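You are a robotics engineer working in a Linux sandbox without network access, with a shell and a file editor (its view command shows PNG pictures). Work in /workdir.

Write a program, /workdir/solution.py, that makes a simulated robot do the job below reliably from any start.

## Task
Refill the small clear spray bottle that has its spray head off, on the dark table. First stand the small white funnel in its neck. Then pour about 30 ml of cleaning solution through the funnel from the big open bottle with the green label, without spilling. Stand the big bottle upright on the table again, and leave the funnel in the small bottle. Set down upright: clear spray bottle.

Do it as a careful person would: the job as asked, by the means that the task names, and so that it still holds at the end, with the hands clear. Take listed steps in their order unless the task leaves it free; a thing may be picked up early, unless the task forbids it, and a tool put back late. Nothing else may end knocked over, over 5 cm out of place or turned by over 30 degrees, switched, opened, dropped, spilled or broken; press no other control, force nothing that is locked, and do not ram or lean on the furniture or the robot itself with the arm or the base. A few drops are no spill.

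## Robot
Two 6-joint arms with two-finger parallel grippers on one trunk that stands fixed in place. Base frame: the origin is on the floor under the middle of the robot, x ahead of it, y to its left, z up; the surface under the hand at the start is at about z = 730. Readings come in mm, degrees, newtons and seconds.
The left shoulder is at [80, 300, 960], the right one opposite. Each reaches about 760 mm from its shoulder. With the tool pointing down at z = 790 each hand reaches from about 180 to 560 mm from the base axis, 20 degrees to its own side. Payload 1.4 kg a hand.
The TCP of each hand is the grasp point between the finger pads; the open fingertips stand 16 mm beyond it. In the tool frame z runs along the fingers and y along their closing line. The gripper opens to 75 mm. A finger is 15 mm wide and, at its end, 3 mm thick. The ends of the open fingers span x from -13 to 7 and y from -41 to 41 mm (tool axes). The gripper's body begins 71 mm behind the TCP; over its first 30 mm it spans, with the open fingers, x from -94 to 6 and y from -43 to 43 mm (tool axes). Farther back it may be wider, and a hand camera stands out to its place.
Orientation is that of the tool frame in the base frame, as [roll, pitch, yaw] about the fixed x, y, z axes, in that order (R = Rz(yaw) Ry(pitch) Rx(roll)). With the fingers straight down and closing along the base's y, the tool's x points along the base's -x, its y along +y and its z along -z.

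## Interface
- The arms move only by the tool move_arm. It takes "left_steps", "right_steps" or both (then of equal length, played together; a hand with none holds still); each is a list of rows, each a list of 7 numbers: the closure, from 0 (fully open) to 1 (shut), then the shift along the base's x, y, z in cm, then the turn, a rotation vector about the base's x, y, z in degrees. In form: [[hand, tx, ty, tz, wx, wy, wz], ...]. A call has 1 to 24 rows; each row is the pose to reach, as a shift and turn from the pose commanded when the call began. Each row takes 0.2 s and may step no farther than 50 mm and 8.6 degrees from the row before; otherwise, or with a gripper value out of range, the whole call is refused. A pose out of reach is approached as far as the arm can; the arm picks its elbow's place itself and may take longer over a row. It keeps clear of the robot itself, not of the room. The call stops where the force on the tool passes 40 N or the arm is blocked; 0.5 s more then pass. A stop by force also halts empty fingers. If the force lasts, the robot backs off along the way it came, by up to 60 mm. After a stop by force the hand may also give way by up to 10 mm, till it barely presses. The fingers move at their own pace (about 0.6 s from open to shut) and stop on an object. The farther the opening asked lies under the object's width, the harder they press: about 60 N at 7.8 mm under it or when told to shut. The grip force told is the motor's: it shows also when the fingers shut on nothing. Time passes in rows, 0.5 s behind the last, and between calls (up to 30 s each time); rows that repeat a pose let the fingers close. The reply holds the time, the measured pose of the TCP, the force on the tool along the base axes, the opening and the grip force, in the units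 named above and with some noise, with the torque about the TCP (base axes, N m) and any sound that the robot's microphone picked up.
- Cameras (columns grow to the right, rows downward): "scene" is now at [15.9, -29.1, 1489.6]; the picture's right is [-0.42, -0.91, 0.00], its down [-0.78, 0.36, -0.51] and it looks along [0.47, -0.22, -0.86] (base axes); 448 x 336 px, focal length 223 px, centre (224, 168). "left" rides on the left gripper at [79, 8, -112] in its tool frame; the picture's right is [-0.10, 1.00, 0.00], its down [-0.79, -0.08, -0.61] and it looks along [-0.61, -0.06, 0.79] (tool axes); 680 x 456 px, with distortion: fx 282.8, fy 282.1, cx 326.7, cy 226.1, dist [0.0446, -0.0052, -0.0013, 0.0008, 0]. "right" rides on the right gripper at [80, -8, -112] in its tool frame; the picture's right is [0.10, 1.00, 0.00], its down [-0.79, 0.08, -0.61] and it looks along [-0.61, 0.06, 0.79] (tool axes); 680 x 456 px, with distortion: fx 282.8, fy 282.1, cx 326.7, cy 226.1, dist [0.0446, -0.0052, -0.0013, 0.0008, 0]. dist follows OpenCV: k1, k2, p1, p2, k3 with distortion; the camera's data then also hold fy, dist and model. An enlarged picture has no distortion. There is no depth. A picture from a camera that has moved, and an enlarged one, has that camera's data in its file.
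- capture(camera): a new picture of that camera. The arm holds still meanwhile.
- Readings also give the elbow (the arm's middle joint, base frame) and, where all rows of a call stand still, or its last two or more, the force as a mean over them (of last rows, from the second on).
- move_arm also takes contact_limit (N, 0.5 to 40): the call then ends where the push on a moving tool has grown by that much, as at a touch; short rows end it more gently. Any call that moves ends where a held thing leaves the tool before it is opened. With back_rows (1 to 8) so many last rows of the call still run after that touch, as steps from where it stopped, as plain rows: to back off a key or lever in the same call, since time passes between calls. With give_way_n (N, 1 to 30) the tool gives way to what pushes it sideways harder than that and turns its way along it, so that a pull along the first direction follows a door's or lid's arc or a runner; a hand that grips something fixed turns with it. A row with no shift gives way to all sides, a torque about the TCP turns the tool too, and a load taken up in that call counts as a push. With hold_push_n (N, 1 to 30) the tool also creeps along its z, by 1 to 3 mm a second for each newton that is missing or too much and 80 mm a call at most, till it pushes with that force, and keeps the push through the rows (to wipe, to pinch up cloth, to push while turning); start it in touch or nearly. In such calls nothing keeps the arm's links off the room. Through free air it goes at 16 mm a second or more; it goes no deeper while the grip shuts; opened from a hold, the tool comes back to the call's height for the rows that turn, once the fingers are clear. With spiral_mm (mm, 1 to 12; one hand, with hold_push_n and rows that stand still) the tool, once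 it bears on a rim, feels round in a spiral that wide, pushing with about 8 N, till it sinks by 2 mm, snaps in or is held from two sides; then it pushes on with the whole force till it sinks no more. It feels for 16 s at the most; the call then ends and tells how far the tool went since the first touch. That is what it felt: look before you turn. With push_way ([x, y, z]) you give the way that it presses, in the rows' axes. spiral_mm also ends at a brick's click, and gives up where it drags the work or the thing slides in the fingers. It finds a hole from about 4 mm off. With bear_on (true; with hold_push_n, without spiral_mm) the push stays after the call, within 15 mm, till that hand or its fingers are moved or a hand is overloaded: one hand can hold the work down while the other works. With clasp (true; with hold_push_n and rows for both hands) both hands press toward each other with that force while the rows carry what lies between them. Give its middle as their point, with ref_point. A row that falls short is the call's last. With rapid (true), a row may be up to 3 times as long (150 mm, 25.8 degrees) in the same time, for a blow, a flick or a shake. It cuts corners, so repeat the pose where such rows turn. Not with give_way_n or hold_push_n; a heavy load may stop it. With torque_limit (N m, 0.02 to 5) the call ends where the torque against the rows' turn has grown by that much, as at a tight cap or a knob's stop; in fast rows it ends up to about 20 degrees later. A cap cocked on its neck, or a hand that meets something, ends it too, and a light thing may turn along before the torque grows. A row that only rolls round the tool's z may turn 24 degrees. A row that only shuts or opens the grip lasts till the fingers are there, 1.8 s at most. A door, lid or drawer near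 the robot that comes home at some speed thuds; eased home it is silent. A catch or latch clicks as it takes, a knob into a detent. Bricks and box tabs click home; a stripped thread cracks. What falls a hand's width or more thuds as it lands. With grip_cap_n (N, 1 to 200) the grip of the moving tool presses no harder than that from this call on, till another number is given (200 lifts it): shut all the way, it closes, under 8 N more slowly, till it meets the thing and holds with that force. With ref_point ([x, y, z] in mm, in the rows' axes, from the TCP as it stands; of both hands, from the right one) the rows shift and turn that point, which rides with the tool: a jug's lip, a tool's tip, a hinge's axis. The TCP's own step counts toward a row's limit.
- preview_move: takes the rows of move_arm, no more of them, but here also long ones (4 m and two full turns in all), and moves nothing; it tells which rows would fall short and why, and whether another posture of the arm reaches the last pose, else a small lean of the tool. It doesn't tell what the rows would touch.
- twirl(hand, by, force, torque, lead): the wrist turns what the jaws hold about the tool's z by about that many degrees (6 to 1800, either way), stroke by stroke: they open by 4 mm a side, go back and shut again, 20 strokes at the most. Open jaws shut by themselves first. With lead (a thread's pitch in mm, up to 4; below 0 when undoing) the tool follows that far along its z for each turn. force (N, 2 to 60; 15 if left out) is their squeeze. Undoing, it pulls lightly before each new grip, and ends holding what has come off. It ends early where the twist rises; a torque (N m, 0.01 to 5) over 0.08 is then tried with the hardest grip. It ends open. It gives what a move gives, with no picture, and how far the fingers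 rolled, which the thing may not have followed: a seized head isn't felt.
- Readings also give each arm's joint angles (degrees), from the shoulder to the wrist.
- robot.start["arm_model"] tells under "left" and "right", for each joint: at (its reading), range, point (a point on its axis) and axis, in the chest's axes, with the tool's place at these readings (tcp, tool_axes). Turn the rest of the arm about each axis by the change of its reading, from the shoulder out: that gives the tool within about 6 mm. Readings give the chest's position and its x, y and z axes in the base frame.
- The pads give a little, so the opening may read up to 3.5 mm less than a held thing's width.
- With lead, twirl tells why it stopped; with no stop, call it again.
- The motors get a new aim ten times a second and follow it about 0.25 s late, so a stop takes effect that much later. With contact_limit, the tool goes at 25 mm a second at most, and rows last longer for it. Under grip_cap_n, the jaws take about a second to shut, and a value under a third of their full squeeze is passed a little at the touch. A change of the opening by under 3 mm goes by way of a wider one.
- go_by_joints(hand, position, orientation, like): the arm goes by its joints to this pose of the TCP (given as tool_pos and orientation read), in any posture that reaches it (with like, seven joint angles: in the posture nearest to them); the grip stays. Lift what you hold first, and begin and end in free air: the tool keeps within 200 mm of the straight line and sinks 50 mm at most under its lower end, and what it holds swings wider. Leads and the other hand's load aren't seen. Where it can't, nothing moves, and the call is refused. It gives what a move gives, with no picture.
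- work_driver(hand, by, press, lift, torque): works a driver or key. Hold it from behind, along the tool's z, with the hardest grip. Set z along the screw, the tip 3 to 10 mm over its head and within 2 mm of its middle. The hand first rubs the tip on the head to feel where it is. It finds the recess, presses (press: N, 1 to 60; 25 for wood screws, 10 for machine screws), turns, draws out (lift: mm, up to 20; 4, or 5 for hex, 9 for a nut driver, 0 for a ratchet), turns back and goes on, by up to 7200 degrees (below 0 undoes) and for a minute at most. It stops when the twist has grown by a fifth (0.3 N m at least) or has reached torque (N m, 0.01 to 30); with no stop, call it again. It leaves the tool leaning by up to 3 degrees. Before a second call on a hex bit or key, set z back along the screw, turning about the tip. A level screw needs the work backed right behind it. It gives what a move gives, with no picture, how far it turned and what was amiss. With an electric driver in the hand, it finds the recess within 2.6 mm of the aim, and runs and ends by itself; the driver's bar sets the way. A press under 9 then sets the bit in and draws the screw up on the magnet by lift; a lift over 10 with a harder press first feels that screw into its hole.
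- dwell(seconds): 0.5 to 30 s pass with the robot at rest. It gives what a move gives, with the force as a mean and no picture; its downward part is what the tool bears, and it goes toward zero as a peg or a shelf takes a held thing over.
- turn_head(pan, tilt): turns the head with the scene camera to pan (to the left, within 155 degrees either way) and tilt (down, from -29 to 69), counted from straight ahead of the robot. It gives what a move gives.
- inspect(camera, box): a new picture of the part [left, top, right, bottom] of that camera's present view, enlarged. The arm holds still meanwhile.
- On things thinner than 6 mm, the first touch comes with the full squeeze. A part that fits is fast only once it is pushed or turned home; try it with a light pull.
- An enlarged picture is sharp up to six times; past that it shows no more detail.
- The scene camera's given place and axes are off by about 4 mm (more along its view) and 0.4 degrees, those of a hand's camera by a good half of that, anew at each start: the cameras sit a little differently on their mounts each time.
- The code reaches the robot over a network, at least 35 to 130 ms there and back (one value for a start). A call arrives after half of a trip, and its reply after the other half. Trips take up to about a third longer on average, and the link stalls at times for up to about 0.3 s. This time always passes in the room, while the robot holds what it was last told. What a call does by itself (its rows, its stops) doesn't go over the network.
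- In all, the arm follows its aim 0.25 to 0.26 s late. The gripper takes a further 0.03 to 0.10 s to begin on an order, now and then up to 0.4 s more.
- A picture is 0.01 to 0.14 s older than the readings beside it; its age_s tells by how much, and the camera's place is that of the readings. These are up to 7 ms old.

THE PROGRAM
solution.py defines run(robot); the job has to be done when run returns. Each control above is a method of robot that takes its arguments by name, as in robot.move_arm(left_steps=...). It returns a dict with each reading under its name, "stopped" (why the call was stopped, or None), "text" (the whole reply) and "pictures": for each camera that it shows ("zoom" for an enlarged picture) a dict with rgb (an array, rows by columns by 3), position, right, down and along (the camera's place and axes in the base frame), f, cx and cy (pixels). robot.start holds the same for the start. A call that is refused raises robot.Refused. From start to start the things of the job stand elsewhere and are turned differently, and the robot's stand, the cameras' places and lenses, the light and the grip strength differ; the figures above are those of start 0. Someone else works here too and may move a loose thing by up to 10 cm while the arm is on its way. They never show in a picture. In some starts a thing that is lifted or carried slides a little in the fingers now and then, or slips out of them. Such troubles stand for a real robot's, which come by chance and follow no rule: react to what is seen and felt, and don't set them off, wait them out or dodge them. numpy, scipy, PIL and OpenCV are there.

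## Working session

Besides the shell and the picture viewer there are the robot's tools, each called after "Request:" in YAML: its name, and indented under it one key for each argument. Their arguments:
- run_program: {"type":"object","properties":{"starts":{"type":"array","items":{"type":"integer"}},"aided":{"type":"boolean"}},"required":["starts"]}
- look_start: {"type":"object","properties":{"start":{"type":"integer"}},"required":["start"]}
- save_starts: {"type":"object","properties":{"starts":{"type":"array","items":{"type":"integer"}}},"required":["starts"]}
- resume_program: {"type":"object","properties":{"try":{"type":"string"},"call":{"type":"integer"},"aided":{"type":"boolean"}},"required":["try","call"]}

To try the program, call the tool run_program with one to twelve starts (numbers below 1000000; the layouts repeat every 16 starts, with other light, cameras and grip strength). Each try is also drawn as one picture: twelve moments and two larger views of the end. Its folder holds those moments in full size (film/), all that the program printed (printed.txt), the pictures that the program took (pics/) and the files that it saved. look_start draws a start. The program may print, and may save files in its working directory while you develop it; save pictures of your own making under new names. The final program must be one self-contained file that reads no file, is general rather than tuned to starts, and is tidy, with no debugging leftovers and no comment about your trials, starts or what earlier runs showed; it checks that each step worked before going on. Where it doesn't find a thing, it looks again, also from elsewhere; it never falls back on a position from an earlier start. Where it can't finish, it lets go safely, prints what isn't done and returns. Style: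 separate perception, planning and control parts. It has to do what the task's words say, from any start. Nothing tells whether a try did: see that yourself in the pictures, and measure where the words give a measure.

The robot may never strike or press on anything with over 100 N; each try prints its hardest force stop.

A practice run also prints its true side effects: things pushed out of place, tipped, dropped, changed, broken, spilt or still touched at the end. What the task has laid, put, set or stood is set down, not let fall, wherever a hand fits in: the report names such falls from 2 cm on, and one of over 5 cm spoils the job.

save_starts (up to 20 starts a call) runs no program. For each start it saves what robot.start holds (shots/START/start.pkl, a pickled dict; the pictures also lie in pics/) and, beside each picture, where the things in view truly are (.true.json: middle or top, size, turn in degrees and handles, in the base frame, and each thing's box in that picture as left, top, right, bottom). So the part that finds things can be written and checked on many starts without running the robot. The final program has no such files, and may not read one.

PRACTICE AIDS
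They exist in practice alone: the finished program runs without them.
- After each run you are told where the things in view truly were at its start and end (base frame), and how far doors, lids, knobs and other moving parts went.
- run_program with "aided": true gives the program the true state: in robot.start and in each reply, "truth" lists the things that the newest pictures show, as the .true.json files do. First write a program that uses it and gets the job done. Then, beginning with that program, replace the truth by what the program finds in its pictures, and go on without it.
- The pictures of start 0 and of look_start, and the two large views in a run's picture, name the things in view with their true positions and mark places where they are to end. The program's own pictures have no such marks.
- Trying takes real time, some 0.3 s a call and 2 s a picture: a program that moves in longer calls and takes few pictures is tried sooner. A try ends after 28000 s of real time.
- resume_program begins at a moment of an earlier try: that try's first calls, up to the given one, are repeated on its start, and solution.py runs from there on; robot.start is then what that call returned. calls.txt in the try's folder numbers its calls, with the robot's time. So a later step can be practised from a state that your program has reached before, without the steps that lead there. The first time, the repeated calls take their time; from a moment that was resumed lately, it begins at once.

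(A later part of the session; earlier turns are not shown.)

```bash
cd /workdir; wc -l src/*; ls dev runs; cat dev/build.sh
```

```text
  100 src/a_head.py
  310 src/b_fit.py
  120 src/c_survey.py
  215 src/d_kin.py
  264 src/e_plan.py
  254 src/f_ctl.py
  297 src/g_job.py
 1560 total
dev:
a1.py
all_left.png
all_right.png
all_scene.png
build.sh
cal.py
ds.py
e1.py
e10.py
e11.py
e12.py
e2.py
e3.py
e4.py
e5.py
e6.py
e7.py
e8.py
e9.py
kin.py
lib0.py
m.png
m2.png
mont.py
rect.py
refit.py
rows.py
scenes.pkl
sf.py
summ.py
t1.py
t10.py
t11.py
t12.py
t13.py
t14.py
t15.py
t2.py
t3.py
t4.py
t5.py
t6.py
t7.py
t8.py
t9.py
tail.py
vis.py
x0.py

runs:
002_start0
003_start0
004_start0
005_start0
006_start0
007_start1
008_start0
009_start0
010_start0
011_start0
012_start0
013_start0
014_start16
014_start17
014_start18
014_start19
015_start18
015_start20
015_start21
015_start22
015_start23
015_start24
015_start25
015_start26
015_start27
015_start28
015_start30
015_start31
016_start8
017_start8
018_start8
019_start8
#!/bin/bash
# build.sh [extra files...] : dev build.  build.sh final : the clean program
cd /workdir
if [ "$1" = final ]; then cat src/[a-y]_*.py > solution.py; else cat src/[a-y]_*.py "$@" dev/tail.py > solution.py; fi
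python3 -m py_compile solution.py && wc -l solution.py
```

```bash
cd /workdir; cat src/a_head.py src/b_fit.py
```

```text
"""Stand the funnel in the open spray bottle and pour 30 ml of solution through it.

Units are millimetres and degrees; places are in the robot's base frame.
The file has four parts: perception, planning, control and the job itself.
"""
from dataclasses import dataclass, replace

import cv2
import numpy as np
from scipy import ndimage
from scipy.spatial import cKDTree
from scipy.spatial.transform import Rotation

TABLE_Z = 730.0
UP = np.array([0.0, 0.0, 1.0])


def unit(v):
    v = np.asarray(v, float)
    return v / np.maximum(np.linalg.norm(v, axis=-1, keepdims=True), 1e-9)


def turn(vector):
    """Rotation matrix of a rotation vector."""
    return Rotation.from_rotvec(np.asarray(vector, float), degrees=True).as_matrix()


def turn_vector(matrix):
    return Rotation.from_matrix(matrix).as_rotvec(degrees=True)


def turn_between(a, b):
    """Rotation vector of the shortest turn that takes direction a to direction b."""
    return unit(np.cross(a, b)) * angle_between(a, b)


def angle_between(a, b):
    return float(np.degrees(np.arctan2(np.linalg.norm(np.cross(a, b)), np.dot(a, b))))


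def heading(yaw):
    return np.array([np.cos(np.radians(yaw)), np.sin(np.radians(yaw)), 0.0])


def yaw_of(v):
    return float(np.degrees(np.arctan2(v[1], v[0])))


def across(axis):
    """Two unit vectors square to an axis and to each other."""
    first = unit(np.cross(axis, np.eye(3)[np.argmin(np.abs(axis))]))
    return first, np.cross(axis, first)


@dataclass
class Pose:
    """A rigid frame: its origin and its axes (columns)."""
    p: np.ndarray
    R: np.ndarray

    def out(self, local):
        return np.asarray(local, float) @ self.R.T + self.p

    def into(self, point):
        return (np.asarray(point, float) - self.p) @ self.R

    def shifted(self, shift):
        return Pose(self.p + shift, self.R)

    def turned(self, vector, about):
        R = turn(vector)
        return Pose(about + R @ (self.p - about), R @ self.R)

    def toward(self, other, part):
        return Pose(self.p + part * (other.p - self.p), turn(part * turn_vector(other.R @ self.R.T)) @ self.R)


@dataclass
class Place:
    """Where a round thing is: the middle of its foot and the way of its axis."""
    foot: np.ndarray
    axis: np.ndarray

    def at(self, height):
        return self.foot + height * self.axis

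    def out_of(self, frame):
        return Place(frame.out(self.foot), frame.R @ self.axis)

    def into(self, frame):
        return Place(frame.into(self.foot), self.axis @ frame.R)


def standing(xy):
    return Place(np.array([xy[0], xy[1], TABLE_Z]), UP)


def tool_axes(yaw, pitch):
    """Axes of a tool that heads along yaw and points down by pitch, its fingers level."""
    return turn([0, 0, yaw]) @ turn([0, pitch - 90, 0]) @ np.diag([-1.0, 1.0, -1.0])


# ======================================================================================
# Perception
# ======================================================================================

class View:
    """An enlarged (and so undistorted) picture with its camera."""

    def __init__(self, picture):
        self.rgb = np.asarray(picture["rgb"], np.float32)
        self.size = self.rgb.shape[1::-1]
        axes = np.array([picture["right"], picture["down"], picture["along"]], float).T
        self.frame = Pose(np.array(picture["position"], float), Rotation.from_matrix(axes).as_matrix())
        self.f = float(picture["f"])
        self.centre = np.array([picture["cx"], picture["cy"]], float) - 0.5
        self.hidden = np.zeros(self.rgb.shape[:2], np.uint8)
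        self._tones = {}

    def project(self, points):
        local = self.frame.into(points)
        return self.centre + self.f * local[..., :2] / np.maximum(local[..., 2:], 1.0)

    def ray(self, pixels):
        flat = (np.asarray(pixels, float) - self.centre) / self.f
        return unit(np.concatenate([flat, np.ones_like(flat[..., :1])], -1) @ self.frame.R.T)

    def on_level(self, pixels, z):
        ray = self.ray(pixels)
        return self.frame.p + ray * ((z - self.frame.p[2]) / np.minimum(ray[..., 2:], -1e-3))

    def scale(self, point):
        """Pixels to the millimetre at a point."""
        return self.f / max(self.frame.into(point)[2], 1.0)

    def hide(self, points, margin=0.0):
        """Marks the hull of some points as covered by something else."""
        local = self.frame.into(points)
        points = points[local[:, 2] > 15]
        if len(points) > 2:
            hull = cv2.convexHull(np.clip(self.project(points), -2e4, 2e4).astype(np.int32))
            cv2.fillConvexPoly(self.hidden, hull, 1)
            width = int(2 * margin * self.scale(points.mean(0)))
            if width > 0:
                cv2.polylines(self.hidden, [hull], True, 1, width)

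    def hide_balls(self, centres, radii):
        for centre, radius in zip(centres, radii):
            way = centre - self.frame.p
            if self.frame.into(centre)[2] > radius + 15:
                self.hide(circle(centre, unit(way), radius, 16))

    def sees(self, pixels, border=2):
        inside = np.all((pixels >= border) & (pixels <= np.array(self.size) - 1 - border), -1)
        return inside & (sample(self.hidden, pixels, cv2.INTER_NEAREST) == 0)

    def tones(self, blur):
        """Log brightness and the green-to-red tint, in which the table is lowest."""
        if blur not in self._tones:
            logs = np.log(cv2.GaussianBlur(self.rgb, (0, 0), blur) + 12)
            self._tones[blur] = np.dstack([logs @ np.float32([0.25, 0.65, 0.1]), logs[..., 1] - logs[..., 0]])
        return self._tones[blur]


def joined(tiles, overview):
    """One view from rows of views that lie edge to edge, each brought to the overview's exposure."""
    def exposed(tile):
        low, high = np.round(overview.project(tile.frame.p + tile.ray([(0, 0), tile.size]) * 1000)).astype(int).clip(0)
        return tile.rgb * np.median(overview.rgb[low[1]:high[1], low[0]:high[0]] + 1, (0, 1)) / np.median(tile.rgb + 1, (0, 1))

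    view = tiles[0][0]
    view.rgb = np.vstack([np.hstack([exposed(tile) for tile in row]) for row in tiles]).astype(np.float32)
    view.size, view.hidden = view.rgb.shape[1::-1], np.zeros(view.rgb.shape[:2], np.uint8)
    return view


def sample(image, pixels, method=cv2.INTER_LINEAR):
    """Values of an image at an array of pixel places."""
    flat = np.asarray(pixels, np.float32).reshape(-1, 2)
    padded = np.pad(flat, ((0, 1024 - len(flat) % 1024), (0, 0))).reshape(-1, 1024, 2)
    values = cv2.remap(image, padded, None, method, borderMode=cv2.BORDER_REPLICATE)
    return values.reshape(-1, *image.shape[2:])[:len(flat)].reshape(np.shape(pixels)[:-1] + image.shape[2:])


def circle(centre, axis, radius, count):
    first, second = across(axis)
    angles = np.linspace(0, 2 * np.pi, count, endpoint=False)[:, None]
    return centre + radius * (np.cos(angles) * first + np.sin(angles) * second)


def bottle_profile(radius, heel, shoulder, neck_radius, neck_foot):
    """(radius, height) along a bottle's body: round heel, straight wall, round shoulder."""
    angles = np.radians(np.linspace(0, 90, 9))
    foot = np.c_[radius - heel + heel * np.sin(angles), heel - heel * np.cos(angles)][::2]
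    top = np.c_[neck_radius + (radius - neck_radius) * np.cos(angles), shoulder + (neck_foot - shoulder) * np.sin(angles)]
    return np.vstack([foot, top])


class Shape:
    """A round thing as convex parts from its foot up; seen from above, a part hides those below it.

    A part is a profile of (radius, height) and the rings that show on it.
    A ring with a radius below zero is lighter outside than inside.
    """

    def __init__(self, name, *parts):
        self.name = name
        self.parts = [(np.array(profile, float), rings) for profile, rings in parts]
        self.profile = np.vstack([profile for profile, _ in self.parts])
        self.radius, self.height = self.profile.max(0)

    def surface(self, place, profile=None, count=12):
        profile = self.profile if profile is None else np.asarray(profile, float)
        spokes = circle(0, place.axis, 1, count)
        return (place.foot + profile[:, None, :1] * spokes + profile[:, None, 1:] * place.axis).reshape(-1, 3)

    def loop(self, view, place, profile):
        """The closed border of a convex piece in a view, as points and as pixels."""
        points = self.surface(place, profile, 72)
        pixels = view.project(points)
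        hull = cv2.convexHull(pixels.astype(np.float32), returnPoints=False)[:, 0]
        return points[np.r_[hull, hull[0]]], pixels[np.r_[hull, hull[0]]]

    def outline(self, view, place, count=160):
        """Points of the edges that the thing shows in a view, with their outward normals there."""
        borders = [self.loop(view, place, profile) for profile, _ in self.parts]
        loops = [(index, None, *border) for index, border in enumerate(borders)]
        loops += [(index, ring, *self.loop(view, place, [ring])) for index, (_, rings) in enumerate(self.parts) for ring in rings]
        step = sum(np.linalg.norm(np.diff(loop[3], axis=0), axis=1).sum() for loop in loops) / count
        margin = 0.5 * view.scale(place.foot)
        all_points, all_normals = [], []
        for index, ring, points, pixels in loops:
            sides = np.diff(pixels, axis=0)
            run = np.r_[0, np.cumsum(np.linalg.norm(sides, axis=1))]
            marks = np.arange(0, run[-1], max(step, 1e-3))
            side = np.searchsorted(run, marks, "right") - 1
            part = ((marks - run[side]) / np.maximum(run[side + 1] - run[side], 1e-9))[:, None]
            spots = points[side] * (1 - part) + points[side + 1] * part
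            normals = unit(sides[side][:, ::-1] * [1, -1]) * (np.sign(ring[0]) if ring else 1)
            keep = np.abs(depth_inside(borders[index][1], view.project(spots))) > (margin if ring else -1)
            for _, border in borders[index + 1:]:
                keep &= depth_inside(border, view.project(spots)) < -margin
            all_points.append(spots[keep])
            all_normals.append(normals[keep])
        return np.vstack(all_points), np.vstack(all_normals)

    def hide(self, view, place, margin=1.0):
        for profile, _ in self.parts:
            view.hide(self.surface(place, profile, 24), margin)


def depth_inside(border, points):
    """How far flat points lie inside a closed convex border (below zero outside)."""
    normals = unit(np.diff(border, axis=0)[:, ::-1] * [1, -1])
    return np.min(np.sum(border[:-1] * normals, 1) - points @ normals.T, axis=-1)


SEAT = 68.0  # height of the funnel's tip in the spray bottle
SMALL_BODY = (bottle_profile(19.15, 5, 68, 8.7, 80), [(18.2, 1.2), (-14.9, 1.0)])
CONE = np.array([(5.8, 24), (25.7, 53.2), (26.15, 60)])

FUNNEL = Shape("funnel", ([(5.2, 0), (5.8, 24)], []), (CONE, [(26.3, 60)]))
SMALL = Shape("spray bottle", SMALL_BODY, ([(9.9, 80.7), (9.1, 91.5), (8.7, 94)], []))
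READY = Shape("spray bottle with the funnel", SMALL_BODY, (CONE + [0, SEAT], [(26.3, 60 + SEAT)]))
READY_BOTTLE, READY_FUNNEL = Shape("bottle's body", READY.parts[0]), Shape("funnel's cone", READY.parts[1])
BIG = Shape("solution bottle", (bottle_profile(32, 5.7, 118.2, 10.5, 139.5), []), ([(11.9, 140.5), (11, 153), (10.35, 155.5)], []))
CAPPED = Shape("capped bottle", (bottle_profile(16, 3, 69, 8.5, 78), [(15, 1.5)]), ([(10.5, 80), (10.5, 93), (5.5, 113)], []))


class Fingertips:
    """The outer edges of both fingers as the hand's own camera sees them, to be fitted like a shape."""

    name, height = "fingertips", 0.0
    EDGE = [(1.7, 16.0), (2.7, 14.6), (3.5, 11.8), (5.0, 3.2), (7.4, -10.0)]

    def __init__(self, tool, opening):
        edge = np.array(self.EDGE)
        marks = np.interp(np.arange(30), [0, 4, 8, 18, 29], np.arange(5))
        y, z = (np.interp(marks, np.arange(5), column) for column in edge.T)
        self.points = np.vstack([tool.out(np.c_[np.full(30, 5.0), side * (opening / 2 + y), z]) for side in (-1, 1)])
        self.place = Place(self.points.mean(0), UP)

    def outline(self, view, place, count=None):
        points = self.points + place.foot - self.place.foot
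        edges = view.project(points).reshape(2, -1, 2)
        normals = unit(np.gradient(edges, axis=1)[..., ::-1] * [1, -1])
        inward = np.sign(np.sum(normals[:, -1] * (edges[::-1, -1] - edges[:, -1]), 1))
        return points, (normals * inward[:, None, None]).reshape(-1, 2)


def edge_strength(tones, slope, blur):
    """How much a change of tones, per pixel outward, looks like a thing's border: 0 to 1.

    The things are lighter than the table and darker than the walls.
    """
    bright, tint = -slope[..., 0] * blur, -slope[..., 1] * blur
    step = np.maximum(bright, -bright * np.clip(2 * tones[..., 0] - 8.9, 0.5, 1.2)) + 1.5 * np.clip(tint, -0.005, 0.03)
    step = np.maximum(step, 0)
    return step ** 2 / (step ** 2 + 0.045 ** 2), step


EDGE_WAYS = np.array([heading(yaw)[:2] for yaw in range(0, 360, 20)], np.float32)
UNSEEN = 0.3


def edge_maps(view, shrink, spread):
    """For each way that a border may face, how much each pixel of a shrunk view looks like one."""
    tones = cv2.resize(view.tones(0.8 / shrink), None, fx=shrink, fy=shrink, interpolation=cv2.INTER_AREA)
    slopes = np.stack(np.gradient(tones, axis=(1, 0)), -1)
    free = cv2.resize(view.hidden, tones.shape[1::-1], interpolation=cv2.INTER_NEAREST) == 0
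    maps = [cv2.dilate(edge_strength(tones, slopes @ way, 1.0)[0], np.ones((spread, spread))) for way in EDGE_WAYS]
    return np.where(free, maps, np.float32(UNSEEN))


def search(view, shape, guess, reach, distances=(1.0,)):
    """Slides a thing's outline over a view, up to reach from a guess. Returns the best place."""
    middle = guess.at(shape.height / 2)
    shrink = min(1.0, 1.1 / view.scale(middle))
    span = int(reach * view.scale(middle) * shrink) + 1
    maps = np.pad(edge_maps(view, shrink, 2), ((0, 0), (2 * span,) * 2, (2 * span,) * 2), constant_values=UNSEEN)
    best = (-1.0, guess)
    for distance in distances:
        place = Place(guess.foot + (distance - 1) * (middle - view.frame.p), guess.axis)
        points, normals = shape.outline(view, place, 110)
        pixels = np.round((view.project(points) + 0.5) * shrink).astype(int) + span
        total = np.zeros((2 * span + 1, 2 * span + 1), np.float32)
        for (u, v), way in zip(pixels, np.argmax(normals @ EDGE_WAYS.T, 1)):
            window = maps[way, max(v, 0):v + 2 * span + 1, max(u, 0):u + 2 * span + 1]
            total += window if window.shape == total.shape and min(u, v) >= 0 else UNSEEN
        v, u = np.unravel_index(np.argmax(total), total.shape)
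        if total[v, u] / len(points) > best[0]:
            shift = np.array([u - span, v - span, 0]) / shrink / view.scale(place.at(shape.height / 2))
            best = (total[v, u] / len(points), Place(place.foot + view.frame.R @ shift, guess.axis))
    return best[1]


@dataclass
class Sighting:
    """A fitted place, the share of the outline in sight and the share of that found as edges."""
    place: Place
    seen: float
    match: float

    @property
    def good(self):
        return self.seen > 0.25 and self.match > 0.6


def locate(view, shape, guess, reach):
    """Finds a thing that lies within reach of a guess and leans a few degrees from it at most."""
    count = int(reach / np.linalg.norm(guess.at(shape.height / 2) - view.frame.p) / 0.035)
    start = search(view, shape, guess, reach, 1 + 0.03 * np.arange(-count, count + 1))
    sightings = [fit(view, shape, start, guess, max(reach / 2, 5), 4, loose) for loose in (2.0, 5.0)]
    return max(sightings, key=lambda sighting: sighting.match)


def fit_apart(view, ready):
    """The places of the spray bottle and of the funnel, which may lean in its neck, from their common place."""
    funnel = fit(view, READY_FUNNEL, ready, ready, 3, 5, loose=3.0).place
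    READY_FUNNEL.hide(view, funnel)
    return fit(view, READY_BOTTLE, ready, ready, 3, 2, loose=1.5).place, funnel


def fit(view, shape, start, prior, shift_sd, tilt_sd, loose=2.5):
    """Moves a thing's outline from start onto the edges of a view, held weakly to a prior place."""
    place = start
    stiffness = 1 / np.r_[np.broadcast_to(shift_sd, 3), np.radians([tilt_sd] * 3)] ** 2
    scale = view.scale(start.at(shape.height / 2))
    seen = match = 0.0
    for width in np.r_[np.geomspace(max(loose * scale, 1.5), 1.0, 9), 0.8, 0.8]:
        points, normals = shape.outline(view, place)
        pixels = view.project(points)
        keep = view.sees(pixels)
        seen = keep.mean()
        if keep.sum() < 15:
            return Sighting(place, seen, 0.0)
        points, normals, pixels = points[keep], normals[keep], pixels[keep]
        offsets, strength = edges_along(view, pixels, normals, width)
        likely = strength * np.exp(-0.5 * (offsets / width) ** 2)
        chosen = np.argmax(likely, 1)[:, None]
        miss = np.take_along_axis(offsets, chosen, 1)[:, 0]
        weight = np.take_along_axis(likely, chosen, 1)[:, 0]
        match = float(np.mean(np.max(np.minimum(2 * strength, 1) * (np.abs(offsets) < max(1.0, 0.35 * scale)), 1)))
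        local = view.frame.into(points)
        pull = np.c_[normals, -np.sum(normals * local[:, :2], 1) / local[:, 2]] * (view.f / local[:, 2:])
        pull = pull @ view.frame.R.T
        middle = place.at(shape.height / 2)
        jacobian = np.c_[pull, np.cross(points - middle, pull)]
        weight = weight / (1.5 * width) ** 2
        back = np.r_[prior.at(shape.height / 2) - middle, np.cross(place.axis, prior.axis)]
        step = np.linalg.solve((jacobian.T * weight) @ jacobian + np.diag(stiffness),
                               jacobian.T @ (weight * miss) + stiffness * back)
        axis = turn(np.degrees(step[3:])) @ place.axis
        place = Place(middle + step[:3] - axis * shape.height / 2, axis)
    return Sighting(place, float(seen), match)


def edges_along(view, pixels, normals, width):
    """Edges on lines through pixels along normals: their offsets and strengths (0 between edges)."""
    blur = 0.8 if width < 3 else 1.6
    steps = np.arange(-np.ceil(2.5 * width) - 2, np.ceil(2.5 * width) + 3)
    sideways = normals[:, ::-1] * [1, -1]
    lines = pixels[:, None] + steps[:, None] * normals[:, None]
    tones = sum(sample(view.tones(blur), lines + side * sideways[:, None]) for side in (-1.5, 0, 1.5)) / 3
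    strength, step = edge_strength(tones, np.gradient(tones, axis=1), blur + 0.4)
    step = step * np.exp(tones[..., 0])
    before, here, after = step[:, :-2], step[:, 1:-1], step[:, 2:]
    peak = (here >= before) & (here > after) & view.sees(lines[:, 1:-1], 0)
    offsets = steps[1:-1] + np.clip(0.5 * (before - after) / np.minimum(before - 2 * here + after, -1e-9), -0.5, 0.5)
    return offsets, strength[:, 1:-1] * peak
```

```bash
cd /workdir; cat src/c_survey.py src/d_kin.py
```

```text
def closed_hull(points):
    hull = cv2.approxPolyDP(cv2.convexHull(np.asarray(points, np.float32)), 6.0, True)
    hull = cv2.convexHull(hull)[:, 0].astype(float)
    return np.vstack([hull, hull[:1]])


def table_outline(overview):
    """The closed border (x, y) of the dark table top as far as it shows."""
    bright = overview.tones(1.0)[..., 0]
    free = overview.hidden == 0
    dark_level, light_level = np.percentile(bright[free], [12, 92])
    dark = ndimage.binary_opening((bright < 0.62 * dark_level + 0.38 * light_level) & free, iterations=3)
    labels, _ = ndimage.label(dark)
    rows, columns = np.nonzero(labels == 1 + np.argmax(np.bincount(labels[dark], minlength=2)[1:]))
    return closed_hull(overview.on_level(np.c_[columns, rows], TABLE_Z)[:, :2])


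def scan_table(view, maps, shape, spots, count):
    """The best few places for a thing that stands on the table near some spots, 40 mm apart."""
    steps = np.arange(-20, 20, 2.5)
    shifts = np.stack(np.meshgrid(steps, steps, [0.0]), -1).reshape(-1, 3)
    found = []
    for spot in spots:
        points, normals = shape.outline(view, standing(spot), 80)
        pixels = np.round(view.project(points + shifts[:, None])).astype(int)
        u, v = np.clip(pixels, 0, np.array(view.size) - 1).transpose(2, 0, 1)
        scores = maps[np.argmax(normals @ EDGE_WAYS.T, 1), v, u].mean(1)
        found.append((scores.max(), spot + shifts[np.argmax(scores), :2]))
    best = []
    for _, spot in sorted(found, key=lambda pair: -pair[0]):
        if len(best) < count and all(np.linalg.norm(spot - other.foot[:2]) > 15 for other in best):
            best.append(standing(spot))
    return best


def standing_things(view, spots, shapes):
    """(shape, place) of what stands near some spots. The best matches are taken first and hide what is behind them."""
    maps = edge_maps(view, 1.0, 3)
    rows, columns = np.nonzero(maps.max(0)[::4, ::4] > 0.75)
    edges = view.on_level(4 * np.c_[columns, rows], TABLE_Z + 40)[:, :2]
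    spots = [spot for spot in spots if np.sum(np.linalg.norm(edges - spot, axis=1) < 55) > 3]
    trials = [(shape, fit(view, shape, place, place, [5, 5, 2], 1.0, 2.0))
              for shape in shapes for place in scan_table(view, maps, shape, spots, 6 if shape is CAPPED else 3)]
    things, robot_hides = [], view.hidden
    for shape, first in sorted(trials, key=lambda trial: -trial[1].match * min(trial[1].seen + 0.3, 1)):
        foot, view.hidden = first.place.foot, robot_hides.copy()
        taken = any(np.linalg.norm(place.foot - foot) < 28 or other is shape is not CAPPED for other, place in things)
        if taken or first.match < 0.5:
            continue
        for other, place in things:
            if np.linalg.norm(place.foot - view.frame.p) < np.linalg.norm(foot - view.frame.p):
                other.hide(view, place, 2.0)
        sighting = fit(view, shape, first.place, first.place, [5, 5, 2], 1.0, 1.0)
        if sighting.seen > 0.45 and sighting.good:
            things.append((shape, sighting.place))
    for shape, place in things:
        shape.hide(view, place, 2.0)
    return [(shape, standing(place.foot)) for shape, place in things]


def litter(view, table):
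    """Spots (x, y) where something light or coloured lies on the table."""
    tones = view.tones(1.5)[::3, ::3]
    plain = ndimage.median_filter(tones[::4, ::4], (13, 13, 1))
    odd = tones - cv2.resize(plain, tones.shape[1::-1])
    rows, columns = np.nonzero(((odd[..., 0] > 0.7) | (np.abs(odd[..., 1]) > 0.3)) & (view.hidden[::3, ::3] == 0))
    spots = view.on_level(3 * np.c_[columns, rows], TABLE_Z + 12)[:, :2]
    cells, counts = np.unique(np.round(spots[depth_inside(table, spots) > 12] / 14), axis=0, return_counts=True)
    return 14 * cells[counts > 3]


@dataclass
class Scene:
    """The table's border, what stands on it as (shape, place), and spots of low litter."""
    table: np.ndarray
    things: list
    litter: np.ndarray

    def place_of(self, shape):
        return next((place for other, place in self.things if other is shape), None)

    def without(self, *shapes):
        return Scene(self.table, [thing for thing in self.things if thing[0] not in shapes], self.litter)

    def including(self, shape, place):
        return Scene(self.table, self.without(shape).things + [(shape, place)], self.litter)


def read_scene(view, table, shapes):
    """What a large view shows on the table."""
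    spots = np.stack(np.meshgrid(np.arange(130, 950, 40.0), np.arange(-900, 901, 40.0)), -1).reshape(-1, 2)
    in_view = view.sees(view.project(np.c_[spots, np.full(len(spots), TABLE_Z + 40)]))
    things = standing_things(view, spots[in_view & (depth_inside(table, spots) > -60)], (*shapes, CAPPED))
    return Scene(table, things, litter(view, table))


class Gauge:
    """Reads the level in the spray bottle: the far edge of what has turned yellow since a first view."""

    HEIGHTS = np.arange(-6, 68, 0.25)
    RADIUS = 16.3

    def __init__(self, view, place):
        away = unit(np.cross(np.cross(place.axis, place.foot - view.frame.p), place.axis))
        spokes = turn(np.arange(-39, 40, 3)[:, None] * place.axis) @ away
        self.points = place.foot + self.RADIUS * spokes + self.HEIGHTS[:, None, None] * place.axis
        self.first = self.yellow(view)

    def yellow(self, view):
        logs = np.log(sample(view.rgb, view.project(self.points)) + 8) - np.log(view.rgb[::8, ::8] + 8).mean((0, 1))
        return logs @ [0.5, 1.5, -1.4]

    def level(self, view):
        """The level in mm, or 0 where no new liquid shows."""
        change = np.median(self.yellow(view) - self.first, axis=1)
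        fall = -ndimage.gaussian_filter1d(change, 4, order=1) * 10
        index = np.argmax(np.where(change > 0.08, fall, 0))
        return float(self.HEIGHTS[index]) if fall[index] > 0.14 and change[max(index - 8, 0)] > 0.18 else 0.0


# ======================================================================================
# Planning
# ======================================================================================

JOINTS = [0, 1, 3, 4, 5, 6]
FULL_OPENING = 75.0
LITTER_HEIGHT = 28.0
BEAM = (np.array([-75.0, -415.0, 820.0]), np.array([157.0, 415.0, 892.0]))
MAST = np.array([[-35.0, 0.0, z, 45.0] for z in range(900, 1500, 60)])

# A finger from its tip to its root: z, lowest x and thickness in the tool frame.
FINGER = np.array([[16, -7, 3], [4, -14, 5], [-10, -28, 8], [-24, -44, 13], [-40, -66, 19], [-54, -97, 24], [-70, -97, 24]], float)
FINGER_EDGE = 6.0


def hand_balls(opening):
    """Balls (x, y, z, radius) that cover the hand in the tool frame, the fingers first."""
    balls = []
    for z, low, thickness in (FINGER[1:] + FINGER[:-1]) / 2:
        radius = max(thickness / 2, 4) + 1.5
        for x in np.linspace(low + radius, FINGER_EDGE - radius, int((FINGER_EDGE - low) / radius / 1.8) + 1):
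            balls += [(x, side * (opening + thickness) / 2, z, radius) for side in (-1, 1)]
    balls += [(x, y, -82, 16) for x in (-83, -58, -33, -8) for y in (-30, 0, 30)]
    balls += [(-44, 0, -112, 31), (-44, 0, -140, 31), (-44, 0, -165, 36), (86, 0, -120, 26)]
    balls += [(x, 0, -120, 12) for x in (0, 20, 40, 60)]
    return np.array(balls, float)


def finger_hulls(opening):
    """Convex pieces of the fingers and of the gripper's front, in the tool frame."""
    hulls = [np.array([[x, y, z] for x in (-97, 6) for y in (-62, 62) for z in (-66, -92)], float)]
    for side in (-1, 1):
        for pair in zip(FINGER, FINGER[1:]):
            hulls.append(np.array([[x, side * (opening / 2 + y), z]
                                   for z, low, thickness in pair for x in (low, FINGER_EDGE) for y in (0, thickness)]))
    return hulls


def thing_balls(shape, place):
    """Balls that cover a round thing."""
    balls = []
    for part, _ in shape.parts:
        low, high = part[0, 1], part[-1, 1]
        for height in np.linspace(low + 4, high - 4, int((high - low) / 18) + 2):
            radius = np.interp(height, part[:, 1], part[:, 0])
            ring = shape.surface(place, [(radius - 5, height)], 8) if radius > 11 else [place.at(height)]
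            balls += [(*point, 6 if radius > 11 else radius) for point in ring]
    return np.array(balls)


class Arm:
    """Kinematics of one arm; every method takes many postures at once."""

    def __init__(self, start, side):
        self.side, model = side, start["arm_model"][side]
        chest = Pose(np.array(start["chest position"], float), np.array(start["chest axes"], float).T)
        self.zero = np.array(model["at"], float)[JOINTS]
        self.limits = np.array(model["range"], float)[JOINTS]
        self.pivots = chest.out(model["point"])[JOINTS]
        self.axes = unit(np.array(model["axis"], float)[JOINTS] @ chest.R.T)
        self.tool = Pose(chest.out(model["tcp"]), Rotation.from_matrix(chest.R @ np.array(model["tool_axes"]).T).as_matrix())
        self.base = self.pivots[0]

    def chain(self, joints):
        """The tool's origins and axes, and each joint's pivot and axis."""
        joints = np.atleast_2d(joints)
        R, shift = np.tile(np.eye(3), (len(joints), 1, 1)), np.zeros((len(joints), 3))
        pivots, axes = [], []
        for pivot, axis, angle in zip(self.pivots, self.axes, (joints - self.zero).T):
            pivots.append(R @ pivot + shift)
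            axes.append(R @ axis)
            R = R @ turn(angle[:, None] * axis)
            shift = pivots[-1] - R @ pivot
        return R @ self.tool.p + shift, R @ self.tool.R, np.stack(pivots, 1), np.stack(axes, 1)

    def poses(self, joints):
        return [Pose(p, R) for p, R in zip(*self.chain(joints)[:2])]

    def solve(self, poses, seed=None):
        """Joint angles for poses, and whether each pose is reached."""
        want_p, want_R = np.array([pose.p for pose in poses]), np.array([pose.R for pose in poses])
        joints = np.tile([0.0, 20.0, 100.0, 20.0, 90.0, 0.0] if seed is None else seed, (len(poses), 1))
        if seed is None:
            way = want_p + want_R @ [-44, 0, -165] - self.base
            joints[:, 0] = np.degrees(np.arctan2(way[:, 1], way[:, 0])) * self.axes[0, 2]
        miss = np.full(len(poses), np.inf)
        for _ in range(30):
            busy = miss > 0.01
            if not busy.any():
                break
            p, R, pivots, axes = self.chain(joints[busy])
            error = np.c_[want_p[busy] - p, 200 * np.radians(turn_vector(want_R[busy] @ R.transpose(0, 2, 1)))]
            miss[busy] = np.linalg.norm(error, axis=1)
            slopes = np.concatenate([np.cross(axes, p[:, None] - pivots), 200 * axes], 2)
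            step = np.degrees(np.linalg.solve(slopes @ slopes.transpose(0, 2, 1) + 25 * np.eye(6), slopes @ error[..., None])[..., 0])
            step /= np.maximum(np.abs(step).max(1, keepdims=True) / 25, 1)
            joints[busy] = np.clip(joints[busy] + step, *self.limits.T)
        return joints, miss < 0.5

    def leeway(self, joints):
        """Degrees left to the nearest joint limit, stretched elbow or straight wrist."""
        limits = self.limits + [[0, 0], [0, 0], [22, 0], [0, 0], [15, -15], [0, 0]]
        return np.minimum(joints - limits[:, 0], limits[:, 1] - joints).min(-1)

    def balls(self, joints, tool_balls):
        """Centres and radii of balls that cover the hand, what it holds and the arm's links."""
        p, R, pivots, axes = self.chain(joints)
        wrist = p + R @ [-44, 0, -165]
        outward = unit(np.cross(axes[:, 3], pivots[:, 3] - wrist))
        outward *= np.sign(np.sum(outward * (pivots[:, 4] - wrist), 1))[:, None]
        links = [wrist + 35 * outward, wrist + 65 * outward]
        links += [pivots[:, 3] + part * (pivots[:, 2] - pivots[:, 3]) for part in np.linspace(0, 1, 6)]
        links += [pivots[:, 2] + part * (pivots[:, 1] - pivots[:, 2]) for part in (0.2, 0.4, 0.6)]
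        centres = np.concatenate([p[:, None] + tool_balls[:, :3] @ R.transpose(0, 2, 1), np.stack(links, 1)], 1)
        return centres, np.r_[tool_balls[:, 3], 38, 38, 40, 38, 38, 38, 42, 48, 42, 36, 36]

    def body(self, joints, tool_balls):
        """The balls (x, y, z, radius) of all the postures together, without the small ones."""
        centres, radii = self.balls(joints, tool_balls[(tool_balls[:, 3] > 10) | (tool_balls[:, 2] > 0)])
        return np.c_[centres.reshape(-1, 3), np.tile(radii, len(centres))]

    def gap_to_upper_arm(self, joints, points):
        pivots = self.chain(joints)[2]
        shoulder, bone = pivots[:, None, 1], pivots[:, None, 2] - pivots[:, None, 1]
        part = np.clip(np.sum((points - shoulder) * bone, -1) / np.sum(bone ** 2, -1), 0, 1)
        return np.minimum(np.linalg.norm(points - shoulder - part[..., None] * bone, axis=-1) - 40,
                          np.linalg.norm(points - self.base, axis=-1) - 65)


def room_border(table, robot_balls):
    """Where walls can't be: over the table, a little round it, and where the robot already is."""
    ring = circle(0, UP, 1, 12)[:, :2]
    beam = [(x, y) for x in (BEAM[0][0], BEAM[1][0]) for y in (BEAM[0][1], BEAM[1][1])]
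    robot = robot_balls[:, None, :2] + (robot_balls[:, None, 3:] + 40) * ring
    return closed_hull(np.vstack([(table[:, None] + 70 * ring).reshape(-1, 2), beam, robot.reshape(-1, 2)]))


def gap_to_cylinder(side, over):
    return np.hypot(np.maximum(side, 0), np.maximum(over, 0)) + np.minimum(np.maximum(side, over), 0)


def gap_to_things(things, points):
    gap = np.full(points.shape[:-1], 999.0)
    for shape, place in things:
        side = np.linalg.norm(points[..., :2] - place.foot[:2], axis=-1) - shape.radius
        gap = np.minimum(gap, gap_to_cylinder(side, points[..., 2] - place.foot[2] - shape.height))
    return gap


def gap_to_balls(balls, points):
    squares = np.sum(points ** 2, -1)[..., None] - 2 * points @ balls[:, :3].T + np.sum(balls[:, :3] ** 2, 1)
    return (np.sqrt(np.maximum(squares, 0)) - balls[:, 3]).min(-1)


@dataclass
class Space:
    """One arm, the balls that ride on its tool, and all that it has to keep clear of.

    The held thing may meet the table and the thing named as target.
    """
    arm: Arm
    scene: Scene
    room: np.ndarray
    other_arm: np.ndarray
    hand: np.ndarray
    held: np.ndarray = None
    target: Shape = None

    def gap_to_surroundings(self, scene, points):
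        gap = np.linalg.norm(np.maximum(np.maximum(BEAM[0] - points, points - BEAM[1]), 0), axis=-1)
        gap = np.minimum(gap, np.minimum(depth_inside(self.room, points[..., :2]), gap_to_things(scene.things, points)))
        gap = np.minimum(gap, gap_to_balls(np.vstack([MAST, self.other_arm + [0, 0, 0, 10]]), points))
        low = points[..., 2] < TABLE_Z + 110
        if low.any() and len(scene.litter):
            side = cKDTree(scene.litter).query(points[low][:, :2])[0] - 8
            gap[low] = np.minimum(gap[low], gap_to_cylinder(side, points[low][:, 2] - TABLE_Z - LITTER_HEIGHT))
        return gap

    def gap(self, joints):
        """The least clearance in each posture."""
        held = np.zeros((0, 4)) if self.held is None else self.held
        centres, radii = self.arm.balls(joints, np.vstack([held, self.hand]))
        load, links = centres[:, :len(held)], centres[:, len(held):]
        gaps = np.c_[self.gap_to_surroundings(self.scene.without(self.target), load),
                     np.minimum(self.gap_to_surroundings(self.scene, links), links[..., 2] - TABLE_Z)]
        riders = len(held) + len(self.hand)
        gaps[:, :riders] = np.minimum(gaps[:, :riders], self.arm.gap_to_upper_arm(joints, centres[:, :riders]))
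        return (gaps - radii).min(1)

    def rate(self, courses):
        """For each course of poses its least clearance, or less where a joint is near its end; and the postures."""
        if not courses:
            return [], []
        joints, reached = self.arm.solve([pose for course in courses for pose in course])
        room = np.where(reached, 2.5 * self.arm.leeway(joints), -99).reshape(len(courses), -1).min(1)
        joints = joints.reshape(len(courses), -1, 6)
        for index in np.flatnonzero(room > 0):
            room[index] = min(room[index], self.gap(joints[index]).min())
        return room, joints


def straight(arm, poses, seed=None, step=15.0):
    """Joint angles along straight lines through poses, or None where the arm can't follow them."""
    dense = [poses[0]]
    for first, second in zip(poses, poses[1:]):
        length = max(np.linalg.norm(second.p - first.p), 3 * np.linalg.norm(turn_vector(second.R @ first.R.T)))
        dense += [first.toward(second, part) for part in np.linspace(0, 1, int(length / step) + 2)[1:]]
    joints, reached = arm.solve(dense, seed)
    return joints if reached.all() and np.abs(np.diff(joints, axis=0)).max() < 25 else None


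def joint_line(first, second):
    return np.linspace(first, second, int(np.abs(second - first).max() / 2.5) + 2)
```

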